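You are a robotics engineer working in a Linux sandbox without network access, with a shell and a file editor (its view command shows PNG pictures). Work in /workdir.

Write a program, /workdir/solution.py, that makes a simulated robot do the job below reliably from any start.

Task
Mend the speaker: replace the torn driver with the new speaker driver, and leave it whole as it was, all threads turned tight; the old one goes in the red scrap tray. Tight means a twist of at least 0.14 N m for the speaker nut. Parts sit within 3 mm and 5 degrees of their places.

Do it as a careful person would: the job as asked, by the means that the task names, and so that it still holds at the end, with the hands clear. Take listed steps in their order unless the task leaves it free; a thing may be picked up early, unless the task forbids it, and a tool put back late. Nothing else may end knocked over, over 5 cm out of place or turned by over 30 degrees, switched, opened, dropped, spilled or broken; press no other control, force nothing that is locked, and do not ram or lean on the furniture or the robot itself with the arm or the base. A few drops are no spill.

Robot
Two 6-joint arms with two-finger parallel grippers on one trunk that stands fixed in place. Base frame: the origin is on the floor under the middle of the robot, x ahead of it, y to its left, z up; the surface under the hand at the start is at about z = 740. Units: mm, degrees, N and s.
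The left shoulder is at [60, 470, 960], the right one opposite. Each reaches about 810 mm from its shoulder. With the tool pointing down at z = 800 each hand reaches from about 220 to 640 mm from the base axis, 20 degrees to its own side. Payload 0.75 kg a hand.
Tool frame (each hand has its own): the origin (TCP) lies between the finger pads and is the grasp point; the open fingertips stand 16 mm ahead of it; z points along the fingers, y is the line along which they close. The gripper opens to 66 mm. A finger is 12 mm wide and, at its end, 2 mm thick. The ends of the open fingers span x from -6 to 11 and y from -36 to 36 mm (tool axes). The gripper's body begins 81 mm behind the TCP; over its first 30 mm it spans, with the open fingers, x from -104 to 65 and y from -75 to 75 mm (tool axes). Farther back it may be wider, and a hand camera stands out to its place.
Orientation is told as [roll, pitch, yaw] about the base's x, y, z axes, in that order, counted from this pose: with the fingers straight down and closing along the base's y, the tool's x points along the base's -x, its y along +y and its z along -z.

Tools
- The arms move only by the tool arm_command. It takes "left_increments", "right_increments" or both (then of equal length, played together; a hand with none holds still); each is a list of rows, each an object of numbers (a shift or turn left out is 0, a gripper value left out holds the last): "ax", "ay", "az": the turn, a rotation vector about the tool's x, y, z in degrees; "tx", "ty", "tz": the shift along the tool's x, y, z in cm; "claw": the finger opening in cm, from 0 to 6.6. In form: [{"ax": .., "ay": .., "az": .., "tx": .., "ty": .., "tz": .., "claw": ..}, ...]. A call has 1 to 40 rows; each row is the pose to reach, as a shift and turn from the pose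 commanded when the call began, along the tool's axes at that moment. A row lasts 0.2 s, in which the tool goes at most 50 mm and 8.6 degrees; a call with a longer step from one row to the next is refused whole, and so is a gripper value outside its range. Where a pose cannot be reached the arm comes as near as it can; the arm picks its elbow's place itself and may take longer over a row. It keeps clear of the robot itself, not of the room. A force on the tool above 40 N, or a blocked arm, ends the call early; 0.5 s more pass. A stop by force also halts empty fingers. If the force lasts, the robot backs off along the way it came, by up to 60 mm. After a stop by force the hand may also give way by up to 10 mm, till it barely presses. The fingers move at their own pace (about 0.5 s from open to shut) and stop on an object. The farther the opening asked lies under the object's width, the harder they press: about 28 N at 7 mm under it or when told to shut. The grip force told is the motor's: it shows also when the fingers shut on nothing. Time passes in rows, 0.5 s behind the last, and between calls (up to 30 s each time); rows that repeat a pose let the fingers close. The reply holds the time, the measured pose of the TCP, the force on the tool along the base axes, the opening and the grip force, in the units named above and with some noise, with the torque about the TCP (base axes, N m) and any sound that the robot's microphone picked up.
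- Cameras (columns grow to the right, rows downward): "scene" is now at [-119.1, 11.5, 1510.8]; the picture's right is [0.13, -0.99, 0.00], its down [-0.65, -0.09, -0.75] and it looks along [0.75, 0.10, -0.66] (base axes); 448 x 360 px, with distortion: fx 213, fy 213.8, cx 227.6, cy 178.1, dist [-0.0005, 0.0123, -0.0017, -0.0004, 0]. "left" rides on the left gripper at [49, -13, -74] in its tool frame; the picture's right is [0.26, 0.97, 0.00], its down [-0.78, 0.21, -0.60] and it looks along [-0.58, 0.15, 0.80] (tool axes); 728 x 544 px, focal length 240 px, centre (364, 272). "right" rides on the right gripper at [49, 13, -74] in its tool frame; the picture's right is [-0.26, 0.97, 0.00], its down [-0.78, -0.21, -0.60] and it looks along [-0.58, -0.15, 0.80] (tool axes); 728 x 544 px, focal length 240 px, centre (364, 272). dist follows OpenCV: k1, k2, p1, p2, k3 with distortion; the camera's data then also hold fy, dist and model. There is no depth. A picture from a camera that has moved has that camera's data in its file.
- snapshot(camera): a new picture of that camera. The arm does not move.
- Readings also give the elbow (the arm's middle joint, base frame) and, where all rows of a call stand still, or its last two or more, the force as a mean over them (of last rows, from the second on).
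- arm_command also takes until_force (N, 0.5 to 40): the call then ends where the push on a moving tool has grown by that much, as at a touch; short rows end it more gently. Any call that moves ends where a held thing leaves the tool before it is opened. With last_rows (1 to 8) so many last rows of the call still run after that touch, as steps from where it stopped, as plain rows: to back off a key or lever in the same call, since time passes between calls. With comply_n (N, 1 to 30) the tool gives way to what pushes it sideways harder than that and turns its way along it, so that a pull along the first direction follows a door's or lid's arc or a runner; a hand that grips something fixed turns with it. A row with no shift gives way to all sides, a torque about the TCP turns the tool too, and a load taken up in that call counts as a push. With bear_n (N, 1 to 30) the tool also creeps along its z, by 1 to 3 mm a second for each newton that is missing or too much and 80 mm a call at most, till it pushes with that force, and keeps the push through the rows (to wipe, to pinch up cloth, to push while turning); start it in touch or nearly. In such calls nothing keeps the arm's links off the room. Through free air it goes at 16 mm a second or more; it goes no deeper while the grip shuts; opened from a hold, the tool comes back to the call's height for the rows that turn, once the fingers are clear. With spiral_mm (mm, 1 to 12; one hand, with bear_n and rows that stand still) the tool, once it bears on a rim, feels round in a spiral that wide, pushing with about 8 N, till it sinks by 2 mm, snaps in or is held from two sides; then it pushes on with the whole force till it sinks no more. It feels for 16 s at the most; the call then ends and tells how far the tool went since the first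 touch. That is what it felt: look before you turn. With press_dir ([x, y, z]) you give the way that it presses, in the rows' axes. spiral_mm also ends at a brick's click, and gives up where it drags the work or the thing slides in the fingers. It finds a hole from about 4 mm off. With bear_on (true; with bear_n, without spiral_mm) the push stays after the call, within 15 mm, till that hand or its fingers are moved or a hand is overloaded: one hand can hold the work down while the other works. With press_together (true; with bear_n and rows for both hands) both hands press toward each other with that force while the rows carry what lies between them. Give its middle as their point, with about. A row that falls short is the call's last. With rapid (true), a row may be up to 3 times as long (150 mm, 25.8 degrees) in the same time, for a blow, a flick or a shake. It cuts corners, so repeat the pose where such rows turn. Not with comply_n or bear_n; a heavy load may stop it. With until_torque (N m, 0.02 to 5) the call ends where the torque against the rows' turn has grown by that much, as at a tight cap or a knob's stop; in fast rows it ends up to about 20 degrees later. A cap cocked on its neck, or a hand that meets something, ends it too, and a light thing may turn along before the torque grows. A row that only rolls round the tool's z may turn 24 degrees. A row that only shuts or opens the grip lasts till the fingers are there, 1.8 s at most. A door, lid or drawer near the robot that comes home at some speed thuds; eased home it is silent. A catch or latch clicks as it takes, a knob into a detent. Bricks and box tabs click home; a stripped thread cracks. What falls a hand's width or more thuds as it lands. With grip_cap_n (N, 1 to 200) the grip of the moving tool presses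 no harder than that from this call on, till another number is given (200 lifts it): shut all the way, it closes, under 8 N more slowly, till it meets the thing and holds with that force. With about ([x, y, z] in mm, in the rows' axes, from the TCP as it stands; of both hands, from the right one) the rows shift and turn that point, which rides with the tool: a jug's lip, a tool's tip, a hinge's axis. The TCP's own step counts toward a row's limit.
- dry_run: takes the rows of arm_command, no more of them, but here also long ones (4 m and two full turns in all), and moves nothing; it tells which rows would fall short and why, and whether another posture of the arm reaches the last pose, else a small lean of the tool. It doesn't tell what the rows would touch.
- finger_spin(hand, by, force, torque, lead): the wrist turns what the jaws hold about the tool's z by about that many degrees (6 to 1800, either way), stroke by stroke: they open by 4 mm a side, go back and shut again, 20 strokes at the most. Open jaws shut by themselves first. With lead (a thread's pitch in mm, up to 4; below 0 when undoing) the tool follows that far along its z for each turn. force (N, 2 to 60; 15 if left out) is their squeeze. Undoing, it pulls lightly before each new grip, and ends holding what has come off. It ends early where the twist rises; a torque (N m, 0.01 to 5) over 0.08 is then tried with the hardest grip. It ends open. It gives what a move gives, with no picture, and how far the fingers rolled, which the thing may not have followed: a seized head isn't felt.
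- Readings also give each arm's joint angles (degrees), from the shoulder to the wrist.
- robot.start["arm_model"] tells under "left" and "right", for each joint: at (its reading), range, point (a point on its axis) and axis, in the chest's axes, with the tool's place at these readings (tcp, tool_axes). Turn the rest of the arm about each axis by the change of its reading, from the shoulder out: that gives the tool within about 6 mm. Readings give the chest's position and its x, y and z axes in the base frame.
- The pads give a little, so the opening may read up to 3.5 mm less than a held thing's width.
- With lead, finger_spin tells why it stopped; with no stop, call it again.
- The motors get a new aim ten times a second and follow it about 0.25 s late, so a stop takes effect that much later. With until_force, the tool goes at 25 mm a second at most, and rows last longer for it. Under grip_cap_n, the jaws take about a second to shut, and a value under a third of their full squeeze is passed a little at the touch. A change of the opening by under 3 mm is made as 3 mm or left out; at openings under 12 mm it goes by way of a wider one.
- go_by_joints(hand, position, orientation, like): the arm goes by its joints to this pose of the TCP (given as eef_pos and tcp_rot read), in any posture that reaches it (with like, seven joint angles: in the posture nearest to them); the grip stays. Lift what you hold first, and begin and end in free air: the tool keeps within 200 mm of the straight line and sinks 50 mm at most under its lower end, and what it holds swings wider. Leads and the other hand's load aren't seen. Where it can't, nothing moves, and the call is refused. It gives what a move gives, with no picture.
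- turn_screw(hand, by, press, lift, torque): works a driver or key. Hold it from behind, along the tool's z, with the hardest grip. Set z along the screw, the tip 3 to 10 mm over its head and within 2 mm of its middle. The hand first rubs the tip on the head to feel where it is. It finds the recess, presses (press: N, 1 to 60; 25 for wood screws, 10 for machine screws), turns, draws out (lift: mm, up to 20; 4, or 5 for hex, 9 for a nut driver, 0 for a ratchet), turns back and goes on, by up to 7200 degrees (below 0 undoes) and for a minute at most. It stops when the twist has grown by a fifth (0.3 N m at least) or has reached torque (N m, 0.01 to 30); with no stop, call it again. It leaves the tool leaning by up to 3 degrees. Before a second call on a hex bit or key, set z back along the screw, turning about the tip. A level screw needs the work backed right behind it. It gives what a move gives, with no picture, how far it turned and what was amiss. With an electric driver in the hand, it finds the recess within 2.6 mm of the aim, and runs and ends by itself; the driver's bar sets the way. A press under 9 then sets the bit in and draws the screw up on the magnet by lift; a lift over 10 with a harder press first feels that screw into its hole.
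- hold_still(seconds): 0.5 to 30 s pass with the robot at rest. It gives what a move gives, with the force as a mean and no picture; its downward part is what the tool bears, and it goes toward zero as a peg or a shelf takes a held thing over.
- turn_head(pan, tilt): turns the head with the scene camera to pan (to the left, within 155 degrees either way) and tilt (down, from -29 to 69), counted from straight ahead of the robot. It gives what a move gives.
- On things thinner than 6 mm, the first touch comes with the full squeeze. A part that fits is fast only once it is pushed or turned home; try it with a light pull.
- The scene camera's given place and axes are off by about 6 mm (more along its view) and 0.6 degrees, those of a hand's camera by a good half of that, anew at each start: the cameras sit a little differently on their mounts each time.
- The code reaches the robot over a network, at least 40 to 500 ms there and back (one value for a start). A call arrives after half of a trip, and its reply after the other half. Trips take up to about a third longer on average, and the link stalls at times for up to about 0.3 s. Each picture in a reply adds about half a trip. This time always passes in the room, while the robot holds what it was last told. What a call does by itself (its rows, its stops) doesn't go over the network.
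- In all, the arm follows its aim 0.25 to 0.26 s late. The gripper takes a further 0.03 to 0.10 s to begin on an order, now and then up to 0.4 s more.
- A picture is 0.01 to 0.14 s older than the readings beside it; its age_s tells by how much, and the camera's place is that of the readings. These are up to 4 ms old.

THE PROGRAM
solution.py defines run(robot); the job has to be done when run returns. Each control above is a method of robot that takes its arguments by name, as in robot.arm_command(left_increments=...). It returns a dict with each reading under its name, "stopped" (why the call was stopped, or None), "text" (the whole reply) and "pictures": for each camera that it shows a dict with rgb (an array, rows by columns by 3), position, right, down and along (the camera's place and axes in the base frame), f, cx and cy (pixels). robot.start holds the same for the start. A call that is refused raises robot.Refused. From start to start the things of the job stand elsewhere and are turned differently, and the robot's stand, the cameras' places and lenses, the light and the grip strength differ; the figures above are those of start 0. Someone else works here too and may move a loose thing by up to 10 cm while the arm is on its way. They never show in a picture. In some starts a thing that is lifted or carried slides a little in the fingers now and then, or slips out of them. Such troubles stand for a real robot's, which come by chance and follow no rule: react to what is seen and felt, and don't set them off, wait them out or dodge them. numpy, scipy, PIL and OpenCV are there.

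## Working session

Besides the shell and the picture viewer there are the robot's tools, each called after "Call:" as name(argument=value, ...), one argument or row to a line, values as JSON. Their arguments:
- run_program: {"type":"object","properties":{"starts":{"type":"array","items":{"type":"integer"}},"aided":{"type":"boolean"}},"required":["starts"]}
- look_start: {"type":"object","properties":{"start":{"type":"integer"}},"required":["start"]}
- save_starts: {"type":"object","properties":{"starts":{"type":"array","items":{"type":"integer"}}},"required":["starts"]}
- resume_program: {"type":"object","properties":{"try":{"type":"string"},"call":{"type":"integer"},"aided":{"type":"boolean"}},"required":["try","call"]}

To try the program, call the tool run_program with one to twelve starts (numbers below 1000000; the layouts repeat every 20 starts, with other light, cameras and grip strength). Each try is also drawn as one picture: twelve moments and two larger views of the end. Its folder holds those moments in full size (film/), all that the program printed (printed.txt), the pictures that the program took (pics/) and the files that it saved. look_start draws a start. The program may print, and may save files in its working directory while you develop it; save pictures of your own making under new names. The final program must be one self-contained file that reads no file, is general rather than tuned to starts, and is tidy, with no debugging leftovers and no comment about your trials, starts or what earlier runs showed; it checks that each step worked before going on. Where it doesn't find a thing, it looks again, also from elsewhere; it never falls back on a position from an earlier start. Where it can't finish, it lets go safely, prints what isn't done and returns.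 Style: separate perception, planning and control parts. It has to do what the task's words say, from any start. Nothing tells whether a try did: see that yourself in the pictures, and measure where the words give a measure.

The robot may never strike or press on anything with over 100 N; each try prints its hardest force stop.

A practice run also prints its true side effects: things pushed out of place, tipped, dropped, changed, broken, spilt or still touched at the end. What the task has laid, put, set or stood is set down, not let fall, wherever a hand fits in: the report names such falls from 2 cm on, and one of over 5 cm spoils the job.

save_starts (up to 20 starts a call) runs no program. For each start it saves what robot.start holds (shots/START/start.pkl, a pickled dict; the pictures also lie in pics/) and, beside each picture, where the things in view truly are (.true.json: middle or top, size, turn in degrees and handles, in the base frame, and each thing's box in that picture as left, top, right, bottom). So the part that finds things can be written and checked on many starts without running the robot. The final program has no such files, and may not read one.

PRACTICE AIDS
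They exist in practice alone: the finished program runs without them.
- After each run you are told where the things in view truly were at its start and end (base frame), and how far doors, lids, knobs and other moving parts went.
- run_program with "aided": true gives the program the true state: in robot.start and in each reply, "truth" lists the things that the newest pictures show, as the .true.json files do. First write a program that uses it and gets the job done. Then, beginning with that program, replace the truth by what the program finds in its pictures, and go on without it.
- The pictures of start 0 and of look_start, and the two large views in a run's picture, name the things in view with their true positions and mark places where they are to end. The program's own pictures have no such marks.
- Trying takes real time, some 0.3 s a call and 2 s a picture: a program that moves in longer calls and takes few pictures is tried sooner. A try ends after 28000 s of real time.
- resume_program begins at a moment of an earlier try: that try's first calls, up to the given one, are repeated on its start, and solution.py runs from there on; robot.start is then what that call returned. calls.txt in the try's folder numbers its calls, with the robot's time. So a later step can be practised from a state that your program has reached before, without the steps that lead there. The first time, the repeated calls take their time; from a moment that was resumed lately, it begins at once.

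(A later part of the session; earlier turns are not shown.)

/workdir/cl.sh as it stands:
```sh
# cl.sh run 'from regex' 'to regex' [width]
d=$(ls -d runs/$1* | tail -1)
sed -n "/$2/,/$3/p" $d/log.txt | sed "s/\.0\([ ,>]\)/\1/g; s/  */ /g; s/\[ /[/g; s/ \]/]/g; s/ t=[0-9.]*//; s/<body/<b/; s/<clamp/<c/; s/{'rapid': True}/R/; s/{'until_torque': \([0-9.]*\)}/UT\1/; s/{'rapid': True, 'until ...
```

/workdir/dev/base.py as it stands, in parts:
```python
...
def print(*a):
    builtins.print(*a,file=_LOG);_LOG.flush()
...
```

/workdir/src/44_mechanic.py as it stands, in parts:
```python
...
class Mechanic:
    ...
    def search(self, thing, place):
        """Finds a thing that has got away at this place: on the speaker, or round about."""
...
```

```bash
cd /workdir && sh cl.sh 036_start111 'STEP 11' 'SEE 69' 500 | sed 's/<c [^>]*>//; s/<driver[^>]*>//g; s/ T=\[[^]]*\]//; s/<nut 3[0-9]* 2[0-9][0-9] 756[^>]*>//' | grep -v 'proud\|XERR' | cut -c1-200 | sed -n '20,130p'
```

```text
SEE 61 l speaker n=130 share=0.86 shape 0 step [-0.1 -0.1 -0.4 0.1 0.1 -0.] surprise 1
 l #302 n=19 p=[358.2 25.9 851.7] q6=163 lag=[0.1 0.1 -0.3 -0.2 0.3 0.4] F=[-0.4 0.5 -1.5] w=20.5 g=29.7 <b 342 88 789 y-75 t0>  <nut 361 21 839 y-31 t0>
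 l #303 n=20 p=[356.3 25.5 842.6] q6=163 lag=[-0.1 0.4 0.1 -0.1 0.3 0.2] F=[-1.1 1.1 0.4] w=20.5 g=30 <b 342 88 789 y-75 t0>  <nut 359 20 831 y-31 t0>
STAGE 4 [0. 0.] [-1.7 0.4 0.2 0.3 0.2 -0.3] [-1.1 1.1 0.4] true [-0.1 1.2 5.] yaw -31 tilt 0 body [342, 88, 789.0] -75 0
 l #304 n=9 p=[356.4 25.4 842.5] q6=163 lag=[-0.1 0.8 0.4 0. -0.3 -0.] F=[0.6 -0.6 6.3] w=20.5 g=29.9 <b 342 88 789 y-75 t0>  <nut 359 20 831 y-31 t0>
 l #305 n=18 p=[353.5 23. 841.8] q6=-134 lag=[-0.1 0.1 0.4 0.2 -0.3 -0.3] F=[2.4 -4.8 4.5] w=20.5 g=29.7 R <b 341 88 789 y-76 t0>  <nut 358 20 830 y31 t0>
 l #306 n=28 p=[353.8 22.6 842.7] q6=-134 lag=[0. -0.6 -0.3 0. 0. -0.] F=[0. 0. -4.1] w=20.5 g=29.8 <b 342 87 790 y-76 t0>  <nut 359 19 831 y31 t0>
PULL 0.9 [0. 0. -4.1]
 l #307 n=18 p=[353.3 22.1 842.1] q6=-135 lag=[-0. 0. -0. -0.1 0.2 0.2] F=[2.6 -4.1 -0.5] w=20.5 g=30.3 <b 341 87 789 y-76 t0>  <nut 358 19 830 y31 t0>
 l #308 n=4 p=[352.5 23.3 849.7] q6=-135 lag=[-0.3 -0.6 -0.7 0.2 0.3 -0.3] F=[0.8 -1.6 -2.1] w=44.4 g=0.1 <b 341 87 789 y-76 t0>  <nut 358 19 830 y31 t0>
 l #309 n=28 p=[357.9 24.5 844.2] q6=134 lag=[0.1 0.3 -0.2 0.1 0.2 0.] F=[-0.1 0.2 -0.4] w=44.4 g=0.1 R <b 341 87 789 y-76 t0>  <nut 358 19 830 y31 t0>
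 l #310 n=2 p=[357.2 24. 843.9] q6=135 lag=[-0. 0.3 -0.3 0. 0.4 -0.] F=[3.1 -4.5 2.8] w=20.5 g=30.6 <b 341 86 790 y-76 t0>  <nut 359 19 830 y32 t1>
 l #311 n=16 p=[350.9 20.1 843.1] q6=-135 lag=[-0.3 0.2 0.5 -0.1 -0.4 -0.1] F=[-0.4 -1.7 2.4] w=20.5 g=30 RUT0.12 <b 337 84 789 y-74 t0>  <nut 356 17 829 y121 t0>
 l #312 n=4 p=[350.9 21.6 848.3] q6=-135 lag=[0.3 -0.8 -0.4 0. 0.1 0.2] F=[1.2 -0.9 -2.8] w=44.4 g=0 <b 337 84 789 y-74 t0>  <nut 356 17 829 y121 t0>
 l #313 n=28 p=[354.9 21.6 842.] q6=135 lag=[-0. 0.1 0.1 0.2 0. -0.1] F=[1.1 -0.8 0.1] w=44.4 g=0 R <b 337 84 789 y-74 t0>  <nut 356 17 829 y121 t0>
 l #314 n=2 p=[354.5 21.3 841.7] q6=135 lag=[-0. 0.1 0. 0.1 0.2 -0.] F=[3.3 -5.6 1.5] w=20.5 g=30 <b 337 84 790 y-74 t0>  <nut 356 17 830 y122 t0>
 l #315 n=16 p=[350.7 18.7 840.7] q6=-135 lag=[-0.2 0.1 0.4 -0.1 -0.1 -0.2] F=[3.6 -6.3 3.1] w=20.5 g=30 RUT0.12 <b 335 83 789 y-73 t0>  <nut 355 16 829 y-149 t0>
 l #316 n=4 p=[350.1 20.7 847.3] q6=-135 lag=[-0.2 -0.8 -0.5 -0.1 -0. -0.2] F=[0.9 -1.2 -2.2] w=44.4 g=0.1 <b 335 83 789 y-73 t0>  <nut 355 16 829 y-149 t0>
 l #317 n=28 p=[354. 21.1 841.1] q6=135 lag=[-0. 0.2 -0.1 0.1 0.1 0.] F=[2.5 -3.1 0.6] w=44.4 g=0 R <b 335 83 789 y-73 t0>  <nut 355 16 829 y-149 t0>
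 l #318 n=2 p=[353.8 20.9 841.] q6=134 lag=[-0. 0.2 -0.2 0. 0.2 0.1] F=[1.5 -3.2 -0.2] w=20.5 g=30.6 <b 335 83 789 y-73 t0>  <nut 356 16 829 y-148 t0>
 l #319 n=16 p=[349.8 18.8 840.2] q6=-135 lag=[-0.2 0.2 0.3 -0.1 -0. -0.2] F=[1.9 -3.9 1.9] w=20.5 g=29.8 RUT0.12 <b 333 82 789 y-72 t0>  <nut 355 15 828 y-59 t0>
 l #320 n=4 p=[348.8 20.8 846.1] q6=-135 lag=[-0.2 -0.9 -0.5 -0.1 -0. -0.1] F=[-0.8 -0.5 -2.9] w=44.4 g=0.1 <b 333 82 789 y-72 t0>  <nut 355 15 828 y-59 t0>
 l #321 n=28 p=[353.5 21.1 840.3] q6=135 lag=[0. 0.1 -0.1 0.1 0.1 -0.] F=[-0.2 -0.3 -0.2] w=44.4 g=0.2 R <b 333 82 789 y-72 t0>  <nut 355 15 828 y-59 t0>
 l #322 n=2 p=[353.3 20.9 840.2] q6=135 lag=[0. 0.2 -0.2 0. 0.2 0.] F=[0.4 -2.8 0.5] w=20.5 g=29.9 <b 333 82 789 y-72 t0>  <nut 355 15 828 y-58 t0>
 l #323 n=16 p=[349.8 18.6 839.7] q6=-135 lag=[-0.2 -0. 0.6 -0. -0.3 -0.6] F=[-0.1 -2.4 0.] w=20.5 g=30.4 RUT0.12 <b 331 81 789 y-70 t0>  <nut 355 15 828 y31 t0>
 l #324 n=4 p=[349.8 20.9 845.9] q6=-135 lag=[-0.2 -0.8 -0.4 0.1 -0. -0.] F=[0.5 -1.4 -2.7] w=44.4 g=0 <b 331 81 789 y-70 t0>  <nut 355 15 828 y31 t0>
 l #325 n=28 p=[353.6 21.3 839.5] q6=134 lag=[0.1 0.1 -0.1 0. 0.1 0.] F=[0.9 -2.5 -0.3] w=44.4 g=0 R <b 331 81 789 y-70 t0>  <nut 355 15 828 y31 t0>
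 l #326 n=2 p=[353.4 21.2 839.5] q6=134 lag=[0. 0.1 -0.2 0. 0.1 0.] F=[1.8 -2.1 0.5] w=20.5 g=29.7 <b 331 81 789 y-70 t0>  <nut 355 15 828 y31 t0>
 l #327 n=16 p=[348.9 18.8 838.7] q6=-135 lag=[-0.3 -0.1 0.6 -0.1 -0.4 -0.4] F=[1.8 -5.3 2.2] w=20.5 g=30 RUT0.12 <b 328 80 789 y-68 t0>  <nut 354 15 827 y121 t0>
 l #328 n=4 p=[349.2 20.2 845.5] q6=-135 lag=[-0.3 -0.9 -0.2 0.1 0. -0.2] F=[1.2 -3.5 -2.2] w=44.4 g=0 <b 328 80 789 y-68 t0>  <nut 354 15 827 y121 t0>
 l #329 n=28 p=[352.1 19.8 840.1] q6=135 lag=[-0.1 0.2 -0.1 0. 0.3 -0.1] F=[0.6 -0.4 -0.4] w=44.4 g=0.1 R <b 328 80 789 y-68 t0>  <nut 354 15 827 y121 t0>
 l #330 n=2 p=[352. 20.1 840.3] q6=135 lag=[-0. 0.2 -0. 0. 0.1 -0.1] F=[-2.5 3.3 0.9] w=20.5 g=30.2 <b 328 80 789 y-68 t0>  <nut 354 15 827 y121 t0>
 l #331 n=16 p=[349.5 18.1 839.8] q6=-135 lag=[-0.2 0.3 0.4 -0.1 -0.1 -0.4] F=[1.9 -3.1 0.3] w=20.5 g=29.9 RUT0.12 <b 327 79 789 y-67 t0>  <nut 354 15 826 y-149 t0>
 l #332 n=4 p=[349.2 19.8 843.6] q6=-135 lag=[-0.1 -0.9 -0.5 -0.1 0.2 -0.2] F=[-0.6 1.1 -2.7] w=44.4 g=0.1 <b 327 79 789 y-67 t0>  <nut 354 15 826 y-149 t0>
 l #333 n=28 p=[353.9 20.8 837.5] q6=135 lag=[0.1 -0. 0. 0. 0.1 -0.] F=[1.8 -2.7 -0.8] w=44.4 g=0.1 R <b 327 79 789 y-67 t0>  <nut 354 15 826 y-149 t0>
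 l #334 n=2 p=[353.2 20.8 837.7] q6=135 lag=[0. 0.1 -0.1 0. 0.1 -0.1] F=[1.3 -1.5 0.1] w=20.5 g=29.5 <b 327 79 790 y-67 t1>  <nut 355 15 827 y-148 t1>
 l #335 n=9 p=[353.5 17.4 838.] q6=25 lag=[-0.2 0.4 -0.1 -0.2 -0. -0.3] F=[-1.8 3.2 -2.1] w=20.5 g=30 RUT0.12 <b 326 81 790 y-67 t1>  <nut 353 17 827 y102 t1>
 l #336 n=2 p=[353.8 17.7 838.] q6=25 lag=[0. -0. 0. 0.1 -0.1 0.1] F=[-0.6 -0.3 -0.5] w=38.5 g=0.1 <b 325 81 789 y-67 t0>  <nut 352 16 826 y102 t0>
 l #337 n=4 p=[352.6 19.5 858.9] q6=25 lag=[0. -0.9 -0.5 0.1 0. 0.1] F=[0.4 0. -3.8] w=38.5 g=0 <b 325 81 789 y-67 t0>  <nut 352 16 826 y102 t0>
==== STEP 12 screwing the second nut on and tight call 337 real 1548 cpu 49
 l #338 n=13 p=[347.1 245.6 839.2] q6=10 lag=[-0.1 1. 0.3 -0.8 -0.2 0.5] F=[0.2 -0.7 2.3] w=66 g=0 <b 325 81 789 y-67 t0>  <nut 352 16 826 y102 t0>
SEE 62 l nut n=28 share=0.93 shape 0 step [0.7 0.3 -2.3 -0.1 -0. 0.] surprise 0
 l #340 n=3 p=[347.3 245.3 789.4] q6=10 lag=[0.5 1.1 0.2 -0.8 0.1 1.2] F=[0.8 -1.4 2.3] w=38.1 g=0 <b 325 81 789 y-67 t0>  
SEE 63 l nut n=28 share=0.89 shape 0 step [-0.4 0.5 0.6 -0. 0. 0.] surprise 1
 l #342 n=19 p=[347.6 246.6 788.9] q6=10 lag=[0. 0.3 0.1 0.1 0.1 0.1] F=[0.8 0.1 -0.2] w=38.1 g=0 <b 325 81 789 y-67 t0> 
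 l #343 n=19 p=[345.9 247.1 787.1] q6=10 lag=[0. 0. -0.1 -0.1 0.1 0.] F=[1.2 -0.2 -0.2] w=38.1 g=0 <b 325 81 789 y-67 t0> 
 l #344 n=23 p=[344.7 248. 767.7] q6=10 lag=[0. 0. -0.1 -0.1 -0.1 0.2] F=[-1.1 1.9 -0.4] w=38.1 g=0 <b 325 81 789 y-67 t0> 
 l #345 n=2 p=[344.5 247.5 767.8] q6=10 lag=[-0. 0. -0. -0.2 -0. 0.] F=[0.2 1. -0.6] w=20.5 g=30.2 <b 325 81 789 y-67 t0> 
SEE 64 l nut n=22 share=0.95 held [-0.5 0. -0.2 -0. -0.1 -0.]
 l #347 n=23 p=[343.2 247.6 781.8] q6=10 lag=[-0. 0. -0.1 -0.3 -0.1 0.4] F=[-0.6 0.1 -0.8] w=20.5 g=30.1 <b 325 81 789 y-67 t0> <nut 346 245 770 y-106 t0>
 l #348 n=35 p=[316. 155. 854.5] q6=158 lag=[0.1 0.6 0.3 0.2 -0. -0.2] F=[0.5 -0.7 1.1] w=20.5 g=30 <b 325 81 789 y-67 t0> <nut 320 151 843 y29 t1>
 l #349 n=19 p=[315.5 156.5 854.3] q6=158 lag=[-0. 0.1 -0.2 0.3 0.3 -0.3] F=[-0.2 1.1 -0.9] w=20.5 g=30.2 <b 325 81 789 y-67 t0> <nut 319 152 842 y29 t0>
SEE 65 l nut n=22 share=0.95 held [0. -0. -0.1 -0. -0.1 -0.]
SEE 66 l speaker n=59 share=0.86 shape 0 step [-10.7 -3.6 -0.6 -0.1 0.6 8.3] surprise 3
 l #351 n=2 p=[296.2 147.6 855.6] q6=169 lag=[0. -0.5 0.1 0.6 0.3 -0.2] F=[3.4 -4.6 -1.7] w=20.5 g=29.9 <b 325 81 789 y-67 t0>  <nut 299 144 844 y37 t0>
 l #352 n=19 p=[295.9 150.3 853.7] q6=169 lag=[-0.1 -0.1 -0.2 0.3 0. -0.3] F=[0. -1.7 -1.2] w=20.5 g=30.1 <b 325 81 789 y-67 t0>  <nut 299 146 841 y37 t1>
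SEE 67 l nut n=22 share=0.91 held [0.1 -0. -0.1 -0. -0.2 0.]
SEE 68 l speaker n=56 share=0.80 shape 0 step [0.1 0.2 -0.2 0.1 0.1 -0.2] surprise 1
 l #354 n=19 p=[297. 149. 852.2] q6=169 lag=[-0. -0.1 -0. 0.2 0.1 -0.3] F=[0.3 -1.4 -0.3] w=20.5 g=29.6 <b 325 81 789 y-67 t0>  <nut 300 145 840 y37 t0>
 l #355 n=20 p=[295.1 149.2 842.9] q6=169 lag=[-0.2 0.1 0.1 0.1 0.5 -0.2] F=[1.7 -2.1 -2.8] w=20.5 g=30.5 <b 325 81 789 y-68 t0>  <nut 298 145 831 y37 t0>
STAGE 4 [0. 0.] [-1.6 0.2 0.4 0.3 0.1 -0.1] [1.7 -2.1 -2.8] true [-0.5 1.1 5.] yaw 37 tilt 0 body [325, 81, 789.0] -68 0
 l #356 n=9 p=[295.3 149.3 842.6] q6=168 lag=[-0.1 0.6 0.3 -0.1 -0.2 0.1] F=[0.4 -1.8 9.5] w=20.5 g=29.8 <b 325 81 789 y-68 t0>  <nut 298 145 831 y37 t0>
 l #357 n=18 p=[294.7 150.8 841.5] q6=-134 lag=[0.3 -0. 0.3 0.5 -0.7 -0.4] F=[0.9 -0.6 4.3] w=20.5 g=29.3 R <b 325 83 789 y-68 t0>  <nut 298 148 830 y94 t0>
 l #358 n=28 p=[295.3 151.1 842.6] q6=-134 lag=[0. -0.3 -0.2 0.2 -0.2 0.] F=[0.5 -0.9 -4.3] w=20.5 g=30 <b 325 83 790 y-68 t0>  <nut 299 148 831 y95 t0>
PULL 1.1 [0.5 -0.9 -4.3]
 l #359 n=19 p=[294.9 151.5 841.7] q6=-134 lag=[0.1 0.1 -0.1 0. -0. 0.1] F=[0.9 -0.4 -0.6] w=20.5 g=29.9 <b 325 84 789 y-68 t0>  <nut 299 149 830 y95 t0>
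 l #360 n=4 p=[294.4 153.3 850.8] q6=-135 lag=[-0.1 -0.6 -0.3 -0.1 -0.2 0.2] F=[0.3 0.2 -3.7] w=44.4 g=0.1 <b 325 84 789 y-68 t0>  <nut 299 149 830 y95 t0>
 l #361 n=28 p=[298. 152.8 842.] q6=135 lag=[-0.1 -0.1 0.1 -0. -0. -0.] F=[1. -1.8 -0.5] w=44.4 g=0 R <b 325 84 789 y-68 t0>  <nut 299 149 830 y95 t0>
 l #362 n=2 p=[297.8 153.5 841.9] q6=135 lag=[-0.2 -0.1 0.1 0.1 -0.1 -0.] F=[1.5 -2.3 0.6] w=20.5 g=29.9 <b 325 84 790 y-68 t1>  <nut 300 149 830 y95 t1>
 l #363 n=16 p=[294.5 153.2 840.7] q6=-134 lag=[0.1 -0. 0.2 0.2 -0.4 -0.5] F=[0.9 -0.4 0.8] w=20.5 g=30.2 RUT0.12 <b 324 85 789 y-68 t0>  <nut 298 150 829 y-175 t0>
 l #364 n=4 p=[293.9 154.2 849.9] q6=-134 lag=[-0.2 -0.7 -0.3 -0. -0.1 -0.4] F=[0.1 -1.1 -3.6] w=44.4 g=0 <b 324 85 789 y-68 t0>  <nut 298 150 829 y-175 t0>
 l #365 n=28 p=[298.2 156. 842.7] q6=134 lag=[-0. 0.1 0.1 0. -0.1 -0.] F=[0.2 -0.4 -1.2] w=44.4 g=0.2 R <b 324 85 789 y-68 t0>  <nut 298 150 829 y-175 t0>
 l #366 n=2 p=[297.9 156.3 842.7] q6=135 lag=[-0.1 0.1 0.1 0.2 -0.2 -0.1] F=[0. -0.2 0.2] w=20.5 g=30 <b 325 86 790 y-68 t1>  <nut 300 151 830 y-174 t1>
 l #367 n=16 p=[293.6 154.8 840.9] q6=-134 lag=[0.1 0. 0.3 0.1 -0.8 -0.7] F=[0.2 1.3 4.2] w=20.5 g=29.5 RUT0.12 <b 324 87 789 y-68 t0>  <nut 298 152 829 y-84 t0>
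 l #368 n=4 p=[293.9 155.1 849.9] q6=-135 lag=[-0.2 -0.7 -0.2 -0. 0.1 0.2] F=[0.1 -1.7 -2.3] w=44.4 g=0 <b 324 87 789 y-68 t0>  <nut 298 152 829 y-84 t0>
 l #369 n=28 p=[297.6 157.3 840.8] q6=135 lag=[-0. 0. -0. 0. 0.2 -0.1] F=[1.9 -1.6 -1.1] w=44.4 g=0.2 R <b 324 87 789 y-68 t0>  <nut 298 152 829 y-84 t0>
 l #370 n=2 p=[296.7 157.7 840.8] q6=135 lag=[-0.1 0.1 -0.2 0.1 0.2 -0.1] F=[1.4 -2.4 0.7] w=20.5 g=29.6 <b 324 87 790 y-68 t1>  <nut 299 152 829 y-84 t1>
 l #371 n=16 p=[293. 156. 839.7] q6=-134 lag=[0.1 -0. 0.3 0.2 -0.7 -0.4] F=[0.2 0.3 2.2] w=20.5 g=29.9 RUT0.12 <b 323 88 789 y-68 t0>  <nut 298 153 828 y6 t0>
 l #372 n=4 p=[292.9 157.4 849.2] q6=-135 lag=[-0.1 -0.7 -0.2 0.1 -0.3 0.] F=[0. -0.8 -2.5] w=44.4 g=0.1 <b 323 88 789 y-68 t0>  <nut 297 153 828 y6 t0>
 l #373 n=28 p=[297. 157.8 839.7] q6=134 lag=[0. -0.1 0. -0.1 0.3 0.] F=[2.4 -3.3 -0.4] w=44.4 g=0 R <b 323 88 789 y-68 t0>  <nut 297 153 828 y6 t0>
 l #374 n=2 p=[296.2 158.1 839.7] q6=135 lag=[-0.1 -0.1 -0.1 0. 0.3 -0.1] F=[2.1 -3. 0.2] w=20.5 g=29.6 <b 324 89 790 y-68 t1>  <nut 298 154 829 y6 t1>
 l #375 n=16 p=[292.7 155.8 838.3] q6=-134 lag=[0.1 -0.2 0.2 0.2 -0.6 -0.5] F=[1.2 -0.5 2.4] w=20.5 g=30.1 RUT0.12 <b 323 88 789 y-68 t0>  <nut 297 153 828 y96 t0>
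 l #376 n=4 p=[292. 157.4 847.6] q6=-134 lag=[-0.2 -0.7 -0.3 0.1 -0.2 -0.1] F=[0.8 -0.3 -3.] w=44.4 g=0.1 <b 323 88 789 y-68 t0>  <nut 297 153 828 y96 t0>
 l #377 n=28 p=[295.7 158.9 840.5] q6=135 lag=[-0.1 0. 0.1 0.1 -0.1 -0.1] F=[0.2 -0.3 0.] w=44.4 g=0 R <b 323 88 789 y-68 t0>  <nut 297 153 828 y96 t0>
 l #378 n=2 p=[295.6 159.2 840.4] q6=135 lag=[-0.1 -0. 0.1 0.4 -0.1 -0.3] F=[0.9 0.2 -1.3] w=20.5 g=29.7 <b 324 89 790 y-68 t1>  <nut 298 154 828 y96 t1>
 l #379 n=16 p=[290.9 158. 839.3] q6=-134 lag=[0. 0.2 0.1 0.3 -1. -0.5] F=[-2.2 3.8 3.5] w=20.5 g=29.9 RUT0.12 <b 323 90 789 y-68 t0>  <nut 296 155 827 y-175 t0>
 l #380 n=4 p=[291.4 158.1 848.2] q6=-135 lag=[-0.1 -0.6 -0.2 -0. 0.2 0.1] F=[0.2 -2.1 -2.1] w=44.4 g=0 <b 323 90 789 y-68 t0>  <nut 296 155 827 y-175 t0>
 l #381 n=28 p=[293.8 160.6 838.9] q6=135 lag=[-0.1 -0.1 0. -0. -0.1 -0.1] F=[0.9 -0.6 -0.5] w=44.4 g=0.1 R <b 323 90 789 y-68 t0>  <nut 296 155 827 y-175 t0>
 l #382 n=2 p=[293.9 160.6 839.] q6=135 lag=[-0.1 -0.1 0. 0.1 0. -0.1] F=[0.3 -1.1 -0.6] w=20.5 g=30.1 <b 322 90 789 y-68 t0>  <nut 296 155 827 y-174 t0>
 l #383 n=16 p=[290.2 158.8 838.1] q6=-134 lag=[0.1 0.1 0.1 0.2 -1. -0.7] F=[-2.1 2.1 3.2] w=20.5 g=29.7 RUT0.12 <b 322 91 789 y-68 t0>  <nut 296 156 826 y-85 t0>
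 l #384 n=4 p=[289.7 160.4 847.] q6=-134 lag=[-0.3 -0.6 -0.4 0.4 0. -0.3] F=[-0.5 -0.1 -2.6] w=44.4 g=0 <b 322 91 789 y-68 t0>  <nut 296 156 826 y-85 t0>
 l #385 n=28 p=[294.3 161.4 839.1] q6=134 lag=[-0. 0. 0. 0.1 0.1 0.1] F=[1.2 -0.2 0.3] w=44.4 g=0.1 R <b 322 91 789 y-68 t0>  <nut 296 156 826 y-85 t0>
 l #386 n=2 p=[294.4 161.6 839.1] q6=135 lag=[-0.1 0. 0. 0.4 0. -0.5] F=[0.3 -0.6 1.5] w=20.5 g=30.3 <b 322 91 789 y-68 t0>  <nut 296 156 827 y-84 t0>
 l #387 n=9 p=[295.8 157.3 838.8] q6=26 lag=[0.1 0.7 -0.5 -0. -0.1 -0.4] F=[-4.1 4. 1.] w=20.5 g=30.2 RUT0.12 <b 322 91 789 y-68 t0>  <nut 296 156 826 y168 t0>
 l #388 n=4 p=[296.8 157.1 847.8] q6=26 lag=[0.1 -0.5 -0.3 -0. 0.3 0.2] F=[2.3 -2.4 -2.7] w=44.4 g=0.1 <b 322 91 789 y-68 t0>  <nut 296 156 826 y168 t0>
 l #389 n=21 p=[294.3 160.9 838.5] q6=135 lag=[-0. -0. 0.1 0.1 0.2 -0.] F=[1.9 -1.5 -0.6] w=44.4 g=0.2 R <b 322 91 789 y-68 t0>  <nut 296 156 826 y168 t0>
 l #390 n=2 p=[293.9 161. 838.5] q6=135 lag=[-0. -0. 0. -0.1 0.2 0.1] F=[-0.2 -1.2 -0.1] w=20.9 g=29.8 <b 322 91 789 y-68 t0>  <nut 296 156 826 y168 t0>
 l #391 n=32 p=[292.7 156.5 838.1] q6=-46 lag=[0. 0. 0. 0. 0. 0.] F=[-0.5 0.3 -0.3] w=20.9 g=29.7 UT0.09 stopped in row 32 (left hand): the torque grew by the amount asked <b 322 91 789 y-68 t0>  <nut
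 l #392 n=6 p=[292.6 156.6 838.1] q6=-50 lag=[0. 0.3 0.3 -0. -0.1 -1.1] F=[-1. -0.9 3.] w=20.9 g=30.4 <b 322 91 789 y-68 t0>  <nut 296 156 826 y-15 t0>
 l #393 n=6 p=[292.4 156.8 838.] q6=-53 lag=[0. 0.2 0.4 -0.1 -0.3 -1.2] F=[-1. 1.3 1.6] w=20.9 g=30.5 <b 322 91 789 y-68 t0>  <nut 296 156 826 y-16 t0>
 l #394 n=6 p=[292.2 156.5 838.] q6=-57 lag=[0.1 0.2 0.4 -0.2 -0.2 -1.] F=[-1. 0.2 4.2] w=20.9 g=29.9 <b 322 91 789 y-68 t0>  <nut 296 156 826 y-17 t0>
 l #395 n=6 p=[292. 156.5 837.9] q6=-60 lag=[-0.1 0.2 0.4 0.2 -0.2 -1.7] F=[0.8 -1.1 5.9] w=20.7 g=29.9 <b 322 91 789 y-68 t0>  <nut 296 156 826 y-17 t0>
 l #396 n=6 p=[291.6 156.3 837.8] q6=-64 lag=[-0. 0.2 0.3 -0. -0.1 -1.1] F=[0.8 0.2 5.2] w=20.5 g=29.7 <b 322 91 789 y-68 t0>  <nut 296 156 826 y-17 t0>
 l #397 n=6 p=[291.5 156.4 837.7] q6=-68 lag=[0. 0.2 0.3 -0.1 -0. -1.3] F=[-0.1 -0.1 3.7] w=20.5 g=30 <b 322 91 789 y-68 t0>  <nut 296 156 826 y-18 t0>
 l #398 n=6 p=[291.4 156.5 837.7] q6=-72 lag=[0.1 0.2 0.4 -0.1 -0.2 -1.2] F=[-1.4 0.2 3.1] w=20.5 g=30 <b 322 91 789 y-68 t0>  <nut 296 156 826 y-20 t0>
 l #399 n=6 p=[291.4 156.6 837.7] q6=-75 lag=[0. 0.2 0.4 -0.1 -0.3 -1.2] F=[0.5 0.6 2.7] w=20.5 g=30.1 <b 322 91 789 y-68 t0>  <nut 296 156 826 y-23 t0>
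 l #400 n=6 p=[291.2 156.7 837.6] q6=-79 lag=[0.1 0.1 0.4 -0.2 -0.3 -1.4] F=[-0.1 0. 7.1] w=20.7 g=30.4 <b 322 91 789 y-68 t0>  <nut 296 156 826 y-25 t0>
 l #401 n=6 p=[291. 156.8 837.4] q6=-83 lag=[0.1 0.2 0.3 -0.3 -0. -1.1] F=[-1.1 -1.1 1.2] w=20.7 g=30 <b 322 91 789 y-68 t0>  <nut 296 156 826 y-26 t0>
 l #402 n=6 p=[291.9 157.5 837.5] q6=-86 lag=[0.2 0.2 0.4 -0. -0.1 -1.] F=[0.8 0.3 -0.6] w=20.9 g=29.8 <b 322 91 789 y-69 t0>  <nut 297 157 826 y-27 t0>
 l #403 n=6 p=[291.8 157.9 837.4] q6=-90 lag=[0. 0.2 0.3 -0. -0.1 -1.] F=[-1.1 0. 1.5] w=20.9 g=29.8 <b 322 92 789 y-69 t0>  <nut 297 157 826 y-28 t0>
 l #404 n=6 p=[291.5 157.9 837.3] q6=-94 lag=[-0. 0.1 0.4 -0.1 -0.1 -1.3] F=[1.6 -2.8 5.4] w=20.9 g=29.8 <b 322 92 789 y-69 t0>  <nut 297 157 826 y-28 t0>
```

```bash
cd /workdir && cat > dev/wr.py <<'EOF'
import re,glob,sys,numpy as np
for d in sorted(sum((glob.glob(f'/workdir/runs/{p}*') for p in sys.argv[1:]),[])):
    step=None;seq=[];ref={};g=0
    for l in open(d+'/log.txt'):
        m=re.match(r'==== STEP (\d+)',l)
        if m: step=int(m.group(1));seq=[]
        if step not in(12,13): continue
        if l.startswith('  l #'):
            p=np.array(re.search(r'p=\[([^\]]*)\]',l).group(1).split(),float)
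            N=[tuple(map(float,x)) for x in re.findall(r'<nut ([-\d.]+) ([-\d.]+) ([-\d.]+) y([-\d.]+)',l)];b=re.search(r'<body \S+ \S+ \S+ y([-\d.]+)',l)
            N=[n for n in N if np.hypot(n[0]-p[0],n[1]-p[1])<25]
            if N and b:
                a=N[0][3]-float(b.group(1));q=float(re.search(r'q6=([-\d]+)',l).group(1))
                if "{'until_torque': 0.09}" in l: seq=[(a,q)];g=re.search(r' g=([\d.]+)',l).group(1)
                elif ' n=6 ' in l: seq.append((a,q))
        if l.startswith('WRING') and seq:
            tw=np.array(re.search(r'\[([^\]]*)\]',l).group(1).split(),float);r=ref.setdefault(step,seq[0][0])
            w=lambda a:int(round(-((a-r+180)%360-180)))
            print(d[-8:],step,g,l.split()[1],l.split()[-1],w(seq[0][0]),' '.join(f"{w(a)}:{int(round(t*100))}" for (a,q),t in zip(seq[1:],tw)))
EOF
python3 dev/wr.py 036 034
```

```text
_start60 12 32.7 0.078 0.198 0 3:9 7:12 10:17 13:13 13:10 14:13 14:17 14:2 14:11 14:17 15:21 17:21
_start60 13 33.6 0.078 0.11 0 4:6 7:1 11:6 13:3 17:5 20:6 24:7 28:11 31:2 35:7 38:4 41:7 45:7 48:13 52:7 55:9 59:8 62:8 66:6 70:11 73:10 77:7 81:14 84:11
_start60 13 32.0 0.078 0.182 84 84:19 87:24 90:11
_start63 12 33.1 0.076 0.147 0 5:4 9:7 13:5 17:7 19:15 21:20 21:8 22:10 22:0 22:-6 22:3 22:10 23:18 24:9 29:4
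_start63 12 32.7 0.076 0.128 28 28:9 29:18 30:5 33:6 37:6 40:2 43:8 46:15 49:10 52:13 55:13 56:11
_start63 12 33.1 0.076 0.18 56 56:11 59:10 61:13 64:11 67:18 68:18 69:17
_start63 13 32.8 0.076 0.181 0 2:4 6:5 8:5 12:0 15:-1 19:7 23:-7 26:-1 29:4 32:2 36:-8 40:-4 44:-2 47:-2 51:-5 55:9 58:9 61:21 64:24
_start66 12 30.5 0.099 0.13 0 3:3 6:3 9:6 11:3 14:0 16:2 19:7 21:8 22:17 23:14 24:6 24:8 23:1 23:4 23:-3 23:3 23:1 24:2 25:20
_start66 12 30.8 0.099 0.14 24 24:14 25:17 26:10 26:15 26:8 26:8 26:-1 26:-3 26:-4 26:13 26:11 26:12
_start66 12 31.3 0.099 0.167 27 27:14 26:20 27:16 27:12 27:12 27:4 27:4 27:-4 27:12 27:11 27:19 27:14
_start66 13 30.6 0.099 0.027 0 4:-2 7:1 11:-4 14:-4 18:4 21:1 25:2 28:-2
_start66 13 30.4 0.099 0.165 30 34:0 37:-5 40:3 44:3 47:7 51:6 54:2 57:8 61:4 64:12 67:8 70:10 73:17 76:14 79:13 82:18 84:17 87:14 90:14 94:8 98:7 101:10
_start66 13 30.6 0.099 0.13 102 101:13 101:2 101:0 101:1 101:-1 101:14 101:18 101:3 102:18 102:13 101:4 101:10 101:5 101:1 101:3 102:13 101:15
_start66 13 30.9 0.099 0.179 102 102:16 102:11 101:6 101:3 101:-9 102:6 103:15 106:15 108:11 111:20 114:14 118:19 118:21
_start69 12 32.6 0.092 0.191 0 3:1 7:8 9:10 12:9 14:11 17:3 19:5 22:11 24:19 25:20 25:18
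_start69 13 33.2 0.092 0.18 0 3:4 6:2 10:9 13:5 15:4 18:13 21:6 25:10 27:6 30:10 33:12 37:7 40:4 43:17 46:19 49:18
_start70 12 28.9 0.087 0.176 0 5:1 8:2 12:-1 15:7 16:9 17:10 16:-2 16:-2 17:8 17:10 19:16 21:10 23:20 24:16 24:17 24:13 24:6 24:3 24:-5 25:5 24:9
_start70 12 29.1 0.087 0.183 24 24:-2 24:-5 24:1 24:14 24:17 25:21 25:17
_start70 13 29.0 0.087 0.143 0 4:4 7:0 10:4 14:3 18:11 21:8 24:8 27:8 31:9 34:13 37:11 41:7 44:13 46:12 48:18 52:6 55:3 58:12 61:0 65:11
_start70 13 29.1 0.087 0.19 65 65:12 65:4 65:5 65:9 67:14 69:13 72:16 74:14 77:15 80:16 83:11 86:17 89:18 92:22
_start81 12 32.6 0.097 0.179 0 3:3 6:3 9:12 10:8 10:3 10:3 10:-7 11:1 13:7 16:3 19:6 22:-2 26:8 28:6 31:15 33:19 36:19 39:14 41:17 43:19 43:13 44:16 45:18 46:9 46:13
_start81 12 33.5 0.097 0.202 46 46:5 46:6 46:2 46:2 46:15 46:19 47:18 47:23
_start81 13 32.8 0.097 0.014 0 3:-3 7:-1 11:0 14:1 18:1 22:2 26:-1 30:-1
_start81 13 32.4 0.097 0.109 28 31:7 34:2 37:5 40:11 43:5 47:8 50:10 53:8 56:10 60:5 63:2 66:9 70:6 73:13 77:6 80:12 84:10 87:12 91:12
_start81 13 32.8 0.097 0.198 91 91:16 92:20 94:24
_start82 12 28.7 0.086 0.137 0 4:-1 7:-5 11:3 15:4 18:8 20:13 22:10 24:8 25:12 26:9 26:19 27:7 27:2 27:4 27:-1 27:3 28:15
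_start82 12 29.4 0.086 0.102 28 29:12 29:10 30:7 30:10 32:3 33:1 33:8 33:4 34:15 35:6 37:9 41:6 43:10
_start82 12 28.0 0.086 0.17 43 43:14 43:17 44:18 44:15 44:6 45:11 45:9 46:15 47:8 47:10 47:11 47:19
_start82 13 29.5 0.086 0.192 0 5:1 9:7 13:3 17:2 21:4 25:3 30:7 34:3 38:2 41:2 46:1 49:7 53:9 56:5 60:10 64:16 68:16 72:19 76:13 80:15 84:16 87:20 91:22
_start84 12 31.3 0.1 0.136 0 4:5 7:4 11:5 15:12 18:12 22:16 26:11 29:8 33:13 36:18 40:1 43:1 47:2 51:2 55:0
_start84 12 31.4 0.1 0.171 -165 -163:5 -159:7 -156:11 -153:7 -150:-2 -147:5 -144:3 -141:14 -139:8 -137:19 -137:16 -136:17 -136:10 -136:11 -136:1 -136:9 -135:13 -135:10 -134:10 -134:14
_start84 13 30.4 0.1 0.206 0 2:-1 6:0 9:3 13:8 16:5 20:6 23:6 27:5 29:-3 33:0 37:0 40:2 43:6 46:-2 50:14 53:4 57:6 60:4 64:6 67:4 70:5 74:8 77:13 81:15 84:19 87:19 89:24
_start87 12 33.0 0.086 0.209 0 1:1 1:4 4:3 7:1 10:3 13:10 16:6 19:22 20:22 20:18
_start87 13 32.9 0.086 0.239 0 4:6 7:6 10:8 13:9 17:10 20:13 24:12 27:15 30:15 34:21 37:12 39:9 43:10 45:19 48:22 51:31
_start92 12 33.1 0.084 0.199 0 3:2 7:2 10:13 12:9 12:11 12:10 13:0 13:10 13:5 13:12 15:16 17:22 19:22
_start92 13 33.5 0.084 0.204 0 3:9 7:9 10:12 14:12 17:17 20:13 24:15 27:12 31:17 34:15 37:18 41:20 44:23
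start105 12 28.2 0.075 0.171 0 3:9 7:4 9:18 12:17 14:16 14:14 16:6 20:0 25:7 27:9 28:7 28:0 28:1
start105 12 28.0 0.075 0.149 28 28:7 29:10 30:22 32:13 36:5 38:4 40:13 41:9 41:7 42:8 42:6 42:4 43:9
start105 12 27.9 0.075 0.182 42 43:15 43:9 43:0 43:-3 43:-2 43:5 43:14 43:15 43:11 43:4 43:12 43:-1 43:8 43:15 43:19 43:21
start105 13 28.3 0.075 0.181 0 4:5 8:3 12:1 17:7 21:3 25:10 29:7 33:11 37:11 42:11 46:10 50:10 54:13 58:19 62:13 66:22
start107 12 32.6 0.083 0.19 0 4:0 7:9 9:7 11:9 14:23 16:20 17:14
start107 13 33.2 0.083 0.183 0 4:5 8:8 11:4 15:6 18:9 22:9 25:11 28:-2 32:13 35:9 38:13 41:5 45:14 48:11 51:20 55:20 58:15
start108 12 32.9 0.095 0.177 0 4:0 8:10 12:8 15:22 18:14 21:17 23:17 23:15 23:11 24:6 24:7 24:3 24:0 24:9
start108 12 33.5 0.095 0.128 24 24:1 24:-3 24:7 24:5 24:14 24:14 25:11 25:10 25:10 25:6 25:2 25:1 26:5 27:2 30:2 32:5
start108 12 32.9 0.095 0.152 32 33:17 33:11 32:16 32:6 32:0 33:-7 33:6 33:17 33:14 33:15 33:-6 33:0
start108 13 32.9 0.095 0.029 0 3:0 7:-1 11:4 15:1 19:3 23:-2 25:7 29:0
start108 13 33.4 0.095 0.19 64 67:5 71:5 74:7 77:6 81:4 85:10 88:8 92:6 96:13 98:8 101:12 105:9 109:10 112:13 116:24 119:20
start110 12 29.0 0.089 0.187 0 4:-2 8:6 12:1 15:11 19:8 22:22 25:26
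start110 13 28.7 0.089 0.181 0 4:14 8:16 11:17 15:21
start111 12 29.7 0.086 0.155 0 3:6 4:7 5:2 5:6 5:4 6:9 8:9 11:10 13:21 14:15 14:1 15:3 15:4 16:3 16:5 17:1 17:8 20:1
start111 12 29.8 0.086 0.164 20 20:9 21:1 25:10 28:8 31:10 34:6 37:9 40:9 43:13 45:11 47:9 50:13 51:16 52:19 53:10
start111 12 29.5 0.086 0.142 52 52:15 53:9 53:12 53:0 53:2 54:12 55:11 56:11 57:15 57:17 58:-2 58:11 58:5
start111 12 30.0 0.086 0.119 57 57:15 57:12 57:8 57:3 57:0 57:-7 57:0 58:16 58:12 58:5 58:5 58:-4
start111 12 30.0 0.086 0.125 60 61:7 62:13 64:13 65:11 66:12 66:10 67:9 67:4 67:-1 67:7 67:9 67:9 68:14
start113 12 32.5 0.074 0.186 0 4:2 7:3 11:12 14:7 17:14 20:23 22:19
start113 13 32.9 0.074 0.04 0 3:0 7:-1 11:-7 15:2 18:5 22:5 26:2 29:4
start113 13 32.6 0.074 0.14 48 52:1 56:1 59:5 63:12 67:10 72:9 76:3 80:13 84:6 88:8 92:10 96:10 100:14 104:14 107:14 111:13
start113 13 32.7 0.074 0.181 111 111:12 111:3 112:1 112:5 113:14 116:11 118:18 120:14 123:21 126:19
start114 12 33.0 0.071 0.22 0 4:6 8:0 12:6 15:10 19:14 21:18 23:22 25:26
start114 13 32.8 0.071 0.192 0 4:3 8:3 12:7 16:5 20:6 22:3 27:3 30:5 34:5 38:7 42:12 46:7 50:8 54:12 58:9 61:16 64:19 67:11 71:16 75:20 78:21
start116 12 31.0 0.09 0.14 0 3:4 6:4 9:5 12:2 15:5 18:4 20:9 22:8 24:21 25:13 25:5 29:9 32:6 36:3 39:5 43:11 44:7 44:8 45:12
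start116 12 31.0 0.09 0.136 47 49:13 52:17 55:11 58:9 60:12 63:12 66:13 69:15 70:11 71:13 72:9 72:8
start116 12 31.1 0.09 0.187 72 72:22 71:18 71:16
start116 13 31.1 0.09 0.2 0 2:7 5:4 8:8 11:6 15:3 18:6 21:6 24:9 27:7 30:10 33:10 36:15 38:12 41:11 44:14 47:22 49:18 51:20
start117 12 33.3 0.076 0.204 0 4:0 8:7 11:7 14:7 16:23 19:17 21:22
start117 13 32.6 0.076 0.175 0 3:10 7:12 10:18 14:16 17:16 21:18 24:18 25:13 25:10 25:6 25:0 25:11 25:14
start117 13 33.4 0.076 0.199 23 23:-2 23:0 23:8 22:14 25:21 28:18 30:20
start118 12 33.4 0.095 0.151 0 4:8 7:13 8:17 8:10 9:8 9:6 9:7 9:9 11:10 13:16 13:13 13:17 13:10
start119 12 32.9 0.07 0.163 0 4:7 8:9 11:15 13:15 14:14 14:20 15:6 15:3 15:-4 15:3 15:13 16:22 16:13
start119 12 33.0 0.07 0.218 16 17:21 17:22 17:23
start119 13 32.5 0.07 0.186 0 4:1 8:5 13:1 17:4 21:2 25:5 30:7 34:4 38:2 42:3 46:5 50:1 54:5 58:4 62:7 66:2 66:5 67:4 69:6 72:8 76:10 80:8 84:3 88:9 92:13 96:10 99:8 104:11 107:4 110:14 114:15 118:19 121:21
```

```bash
cd /workdir; ls; wc -l src/*; cat b.sh final.sh; cat dev/sub.py
```

```text
__pycache__
b.sh
cl.sh
dev
final.sh
lg.sh
lg2.sh
pics
runs
shots
sl.sh
solution.py
src
src_bak1
src_bak2
src_bak3
src_bak4
src_bak5
src_bak6
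src_bak7
src_bak8
start0
    90 src/05_debug.py
   214 src/10_geometry.py
   114 src/20_camera.py
   215 src/22_parts.py
    95 src/23_kit.py
   217 src/24_fit.py
   104 src/26_survey.py
   141 src/28_sight.py
   289 src/30_plan.py
   275 src/40_control.py
   246 src/44_mechanic.py
   578 src/48_repair.py
  2578 total
# b.sh [run dir] [step] [stop] [hook file]
cd /workdir
cat src/10_geometry.py src/05_debug.py src/[2-5]*.py > solution.py
if [ -n "$1" ] && [ "$1" != "-" ]; then f=$(ls -d runs/$1*| head -1)/ck$(printf %02d $2).pkl; sed -i "s#^RESUME=None#RESUME='/workdir/$f'#" solution.py; echo $f; grep "==== STEP $2 " $(dirname $f)/log.txt; fi
if [ -n "$3" ]; then sed -i "s#^STOP=99#STOP=$3#" solution.py; fi
if [ -n "$4" ]; then sed -i "s#^HOOK=None#HOOK='/workdir/dev/$4.py'#" solution.py; fi
python3 -m py_compile solution.py
# builds the final solution.py (no debugging) from src/
cd /workdir
cat src/10_geometry.py src/[2-5]*.py | grep -v '# DBG$' > solution.py
python3 -m py_compile solution.py && python3 -m pyflakes solution.py 2>/dev/null; grep -n 'note(\|DBG\|verify(\|show(' solution.py; wc -l solution.py
def sub(p,*pairs):
    p='/workdir/src/'+p; s=open(p).read()
    for a,b in zip(pairs[::2],pairs[1::2]):
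        assert a in s,(p,a); s=s.replace(a,b)
    open(p,'w').write(s)
def between(p,a,b,new):
    p='/workdir/src/'+p; s=open(p).read()
    i=s.index(a); j=s.index(b,i) if b else len(s)
    open(p,'w').write(s[:i]+new+s[j:])
```

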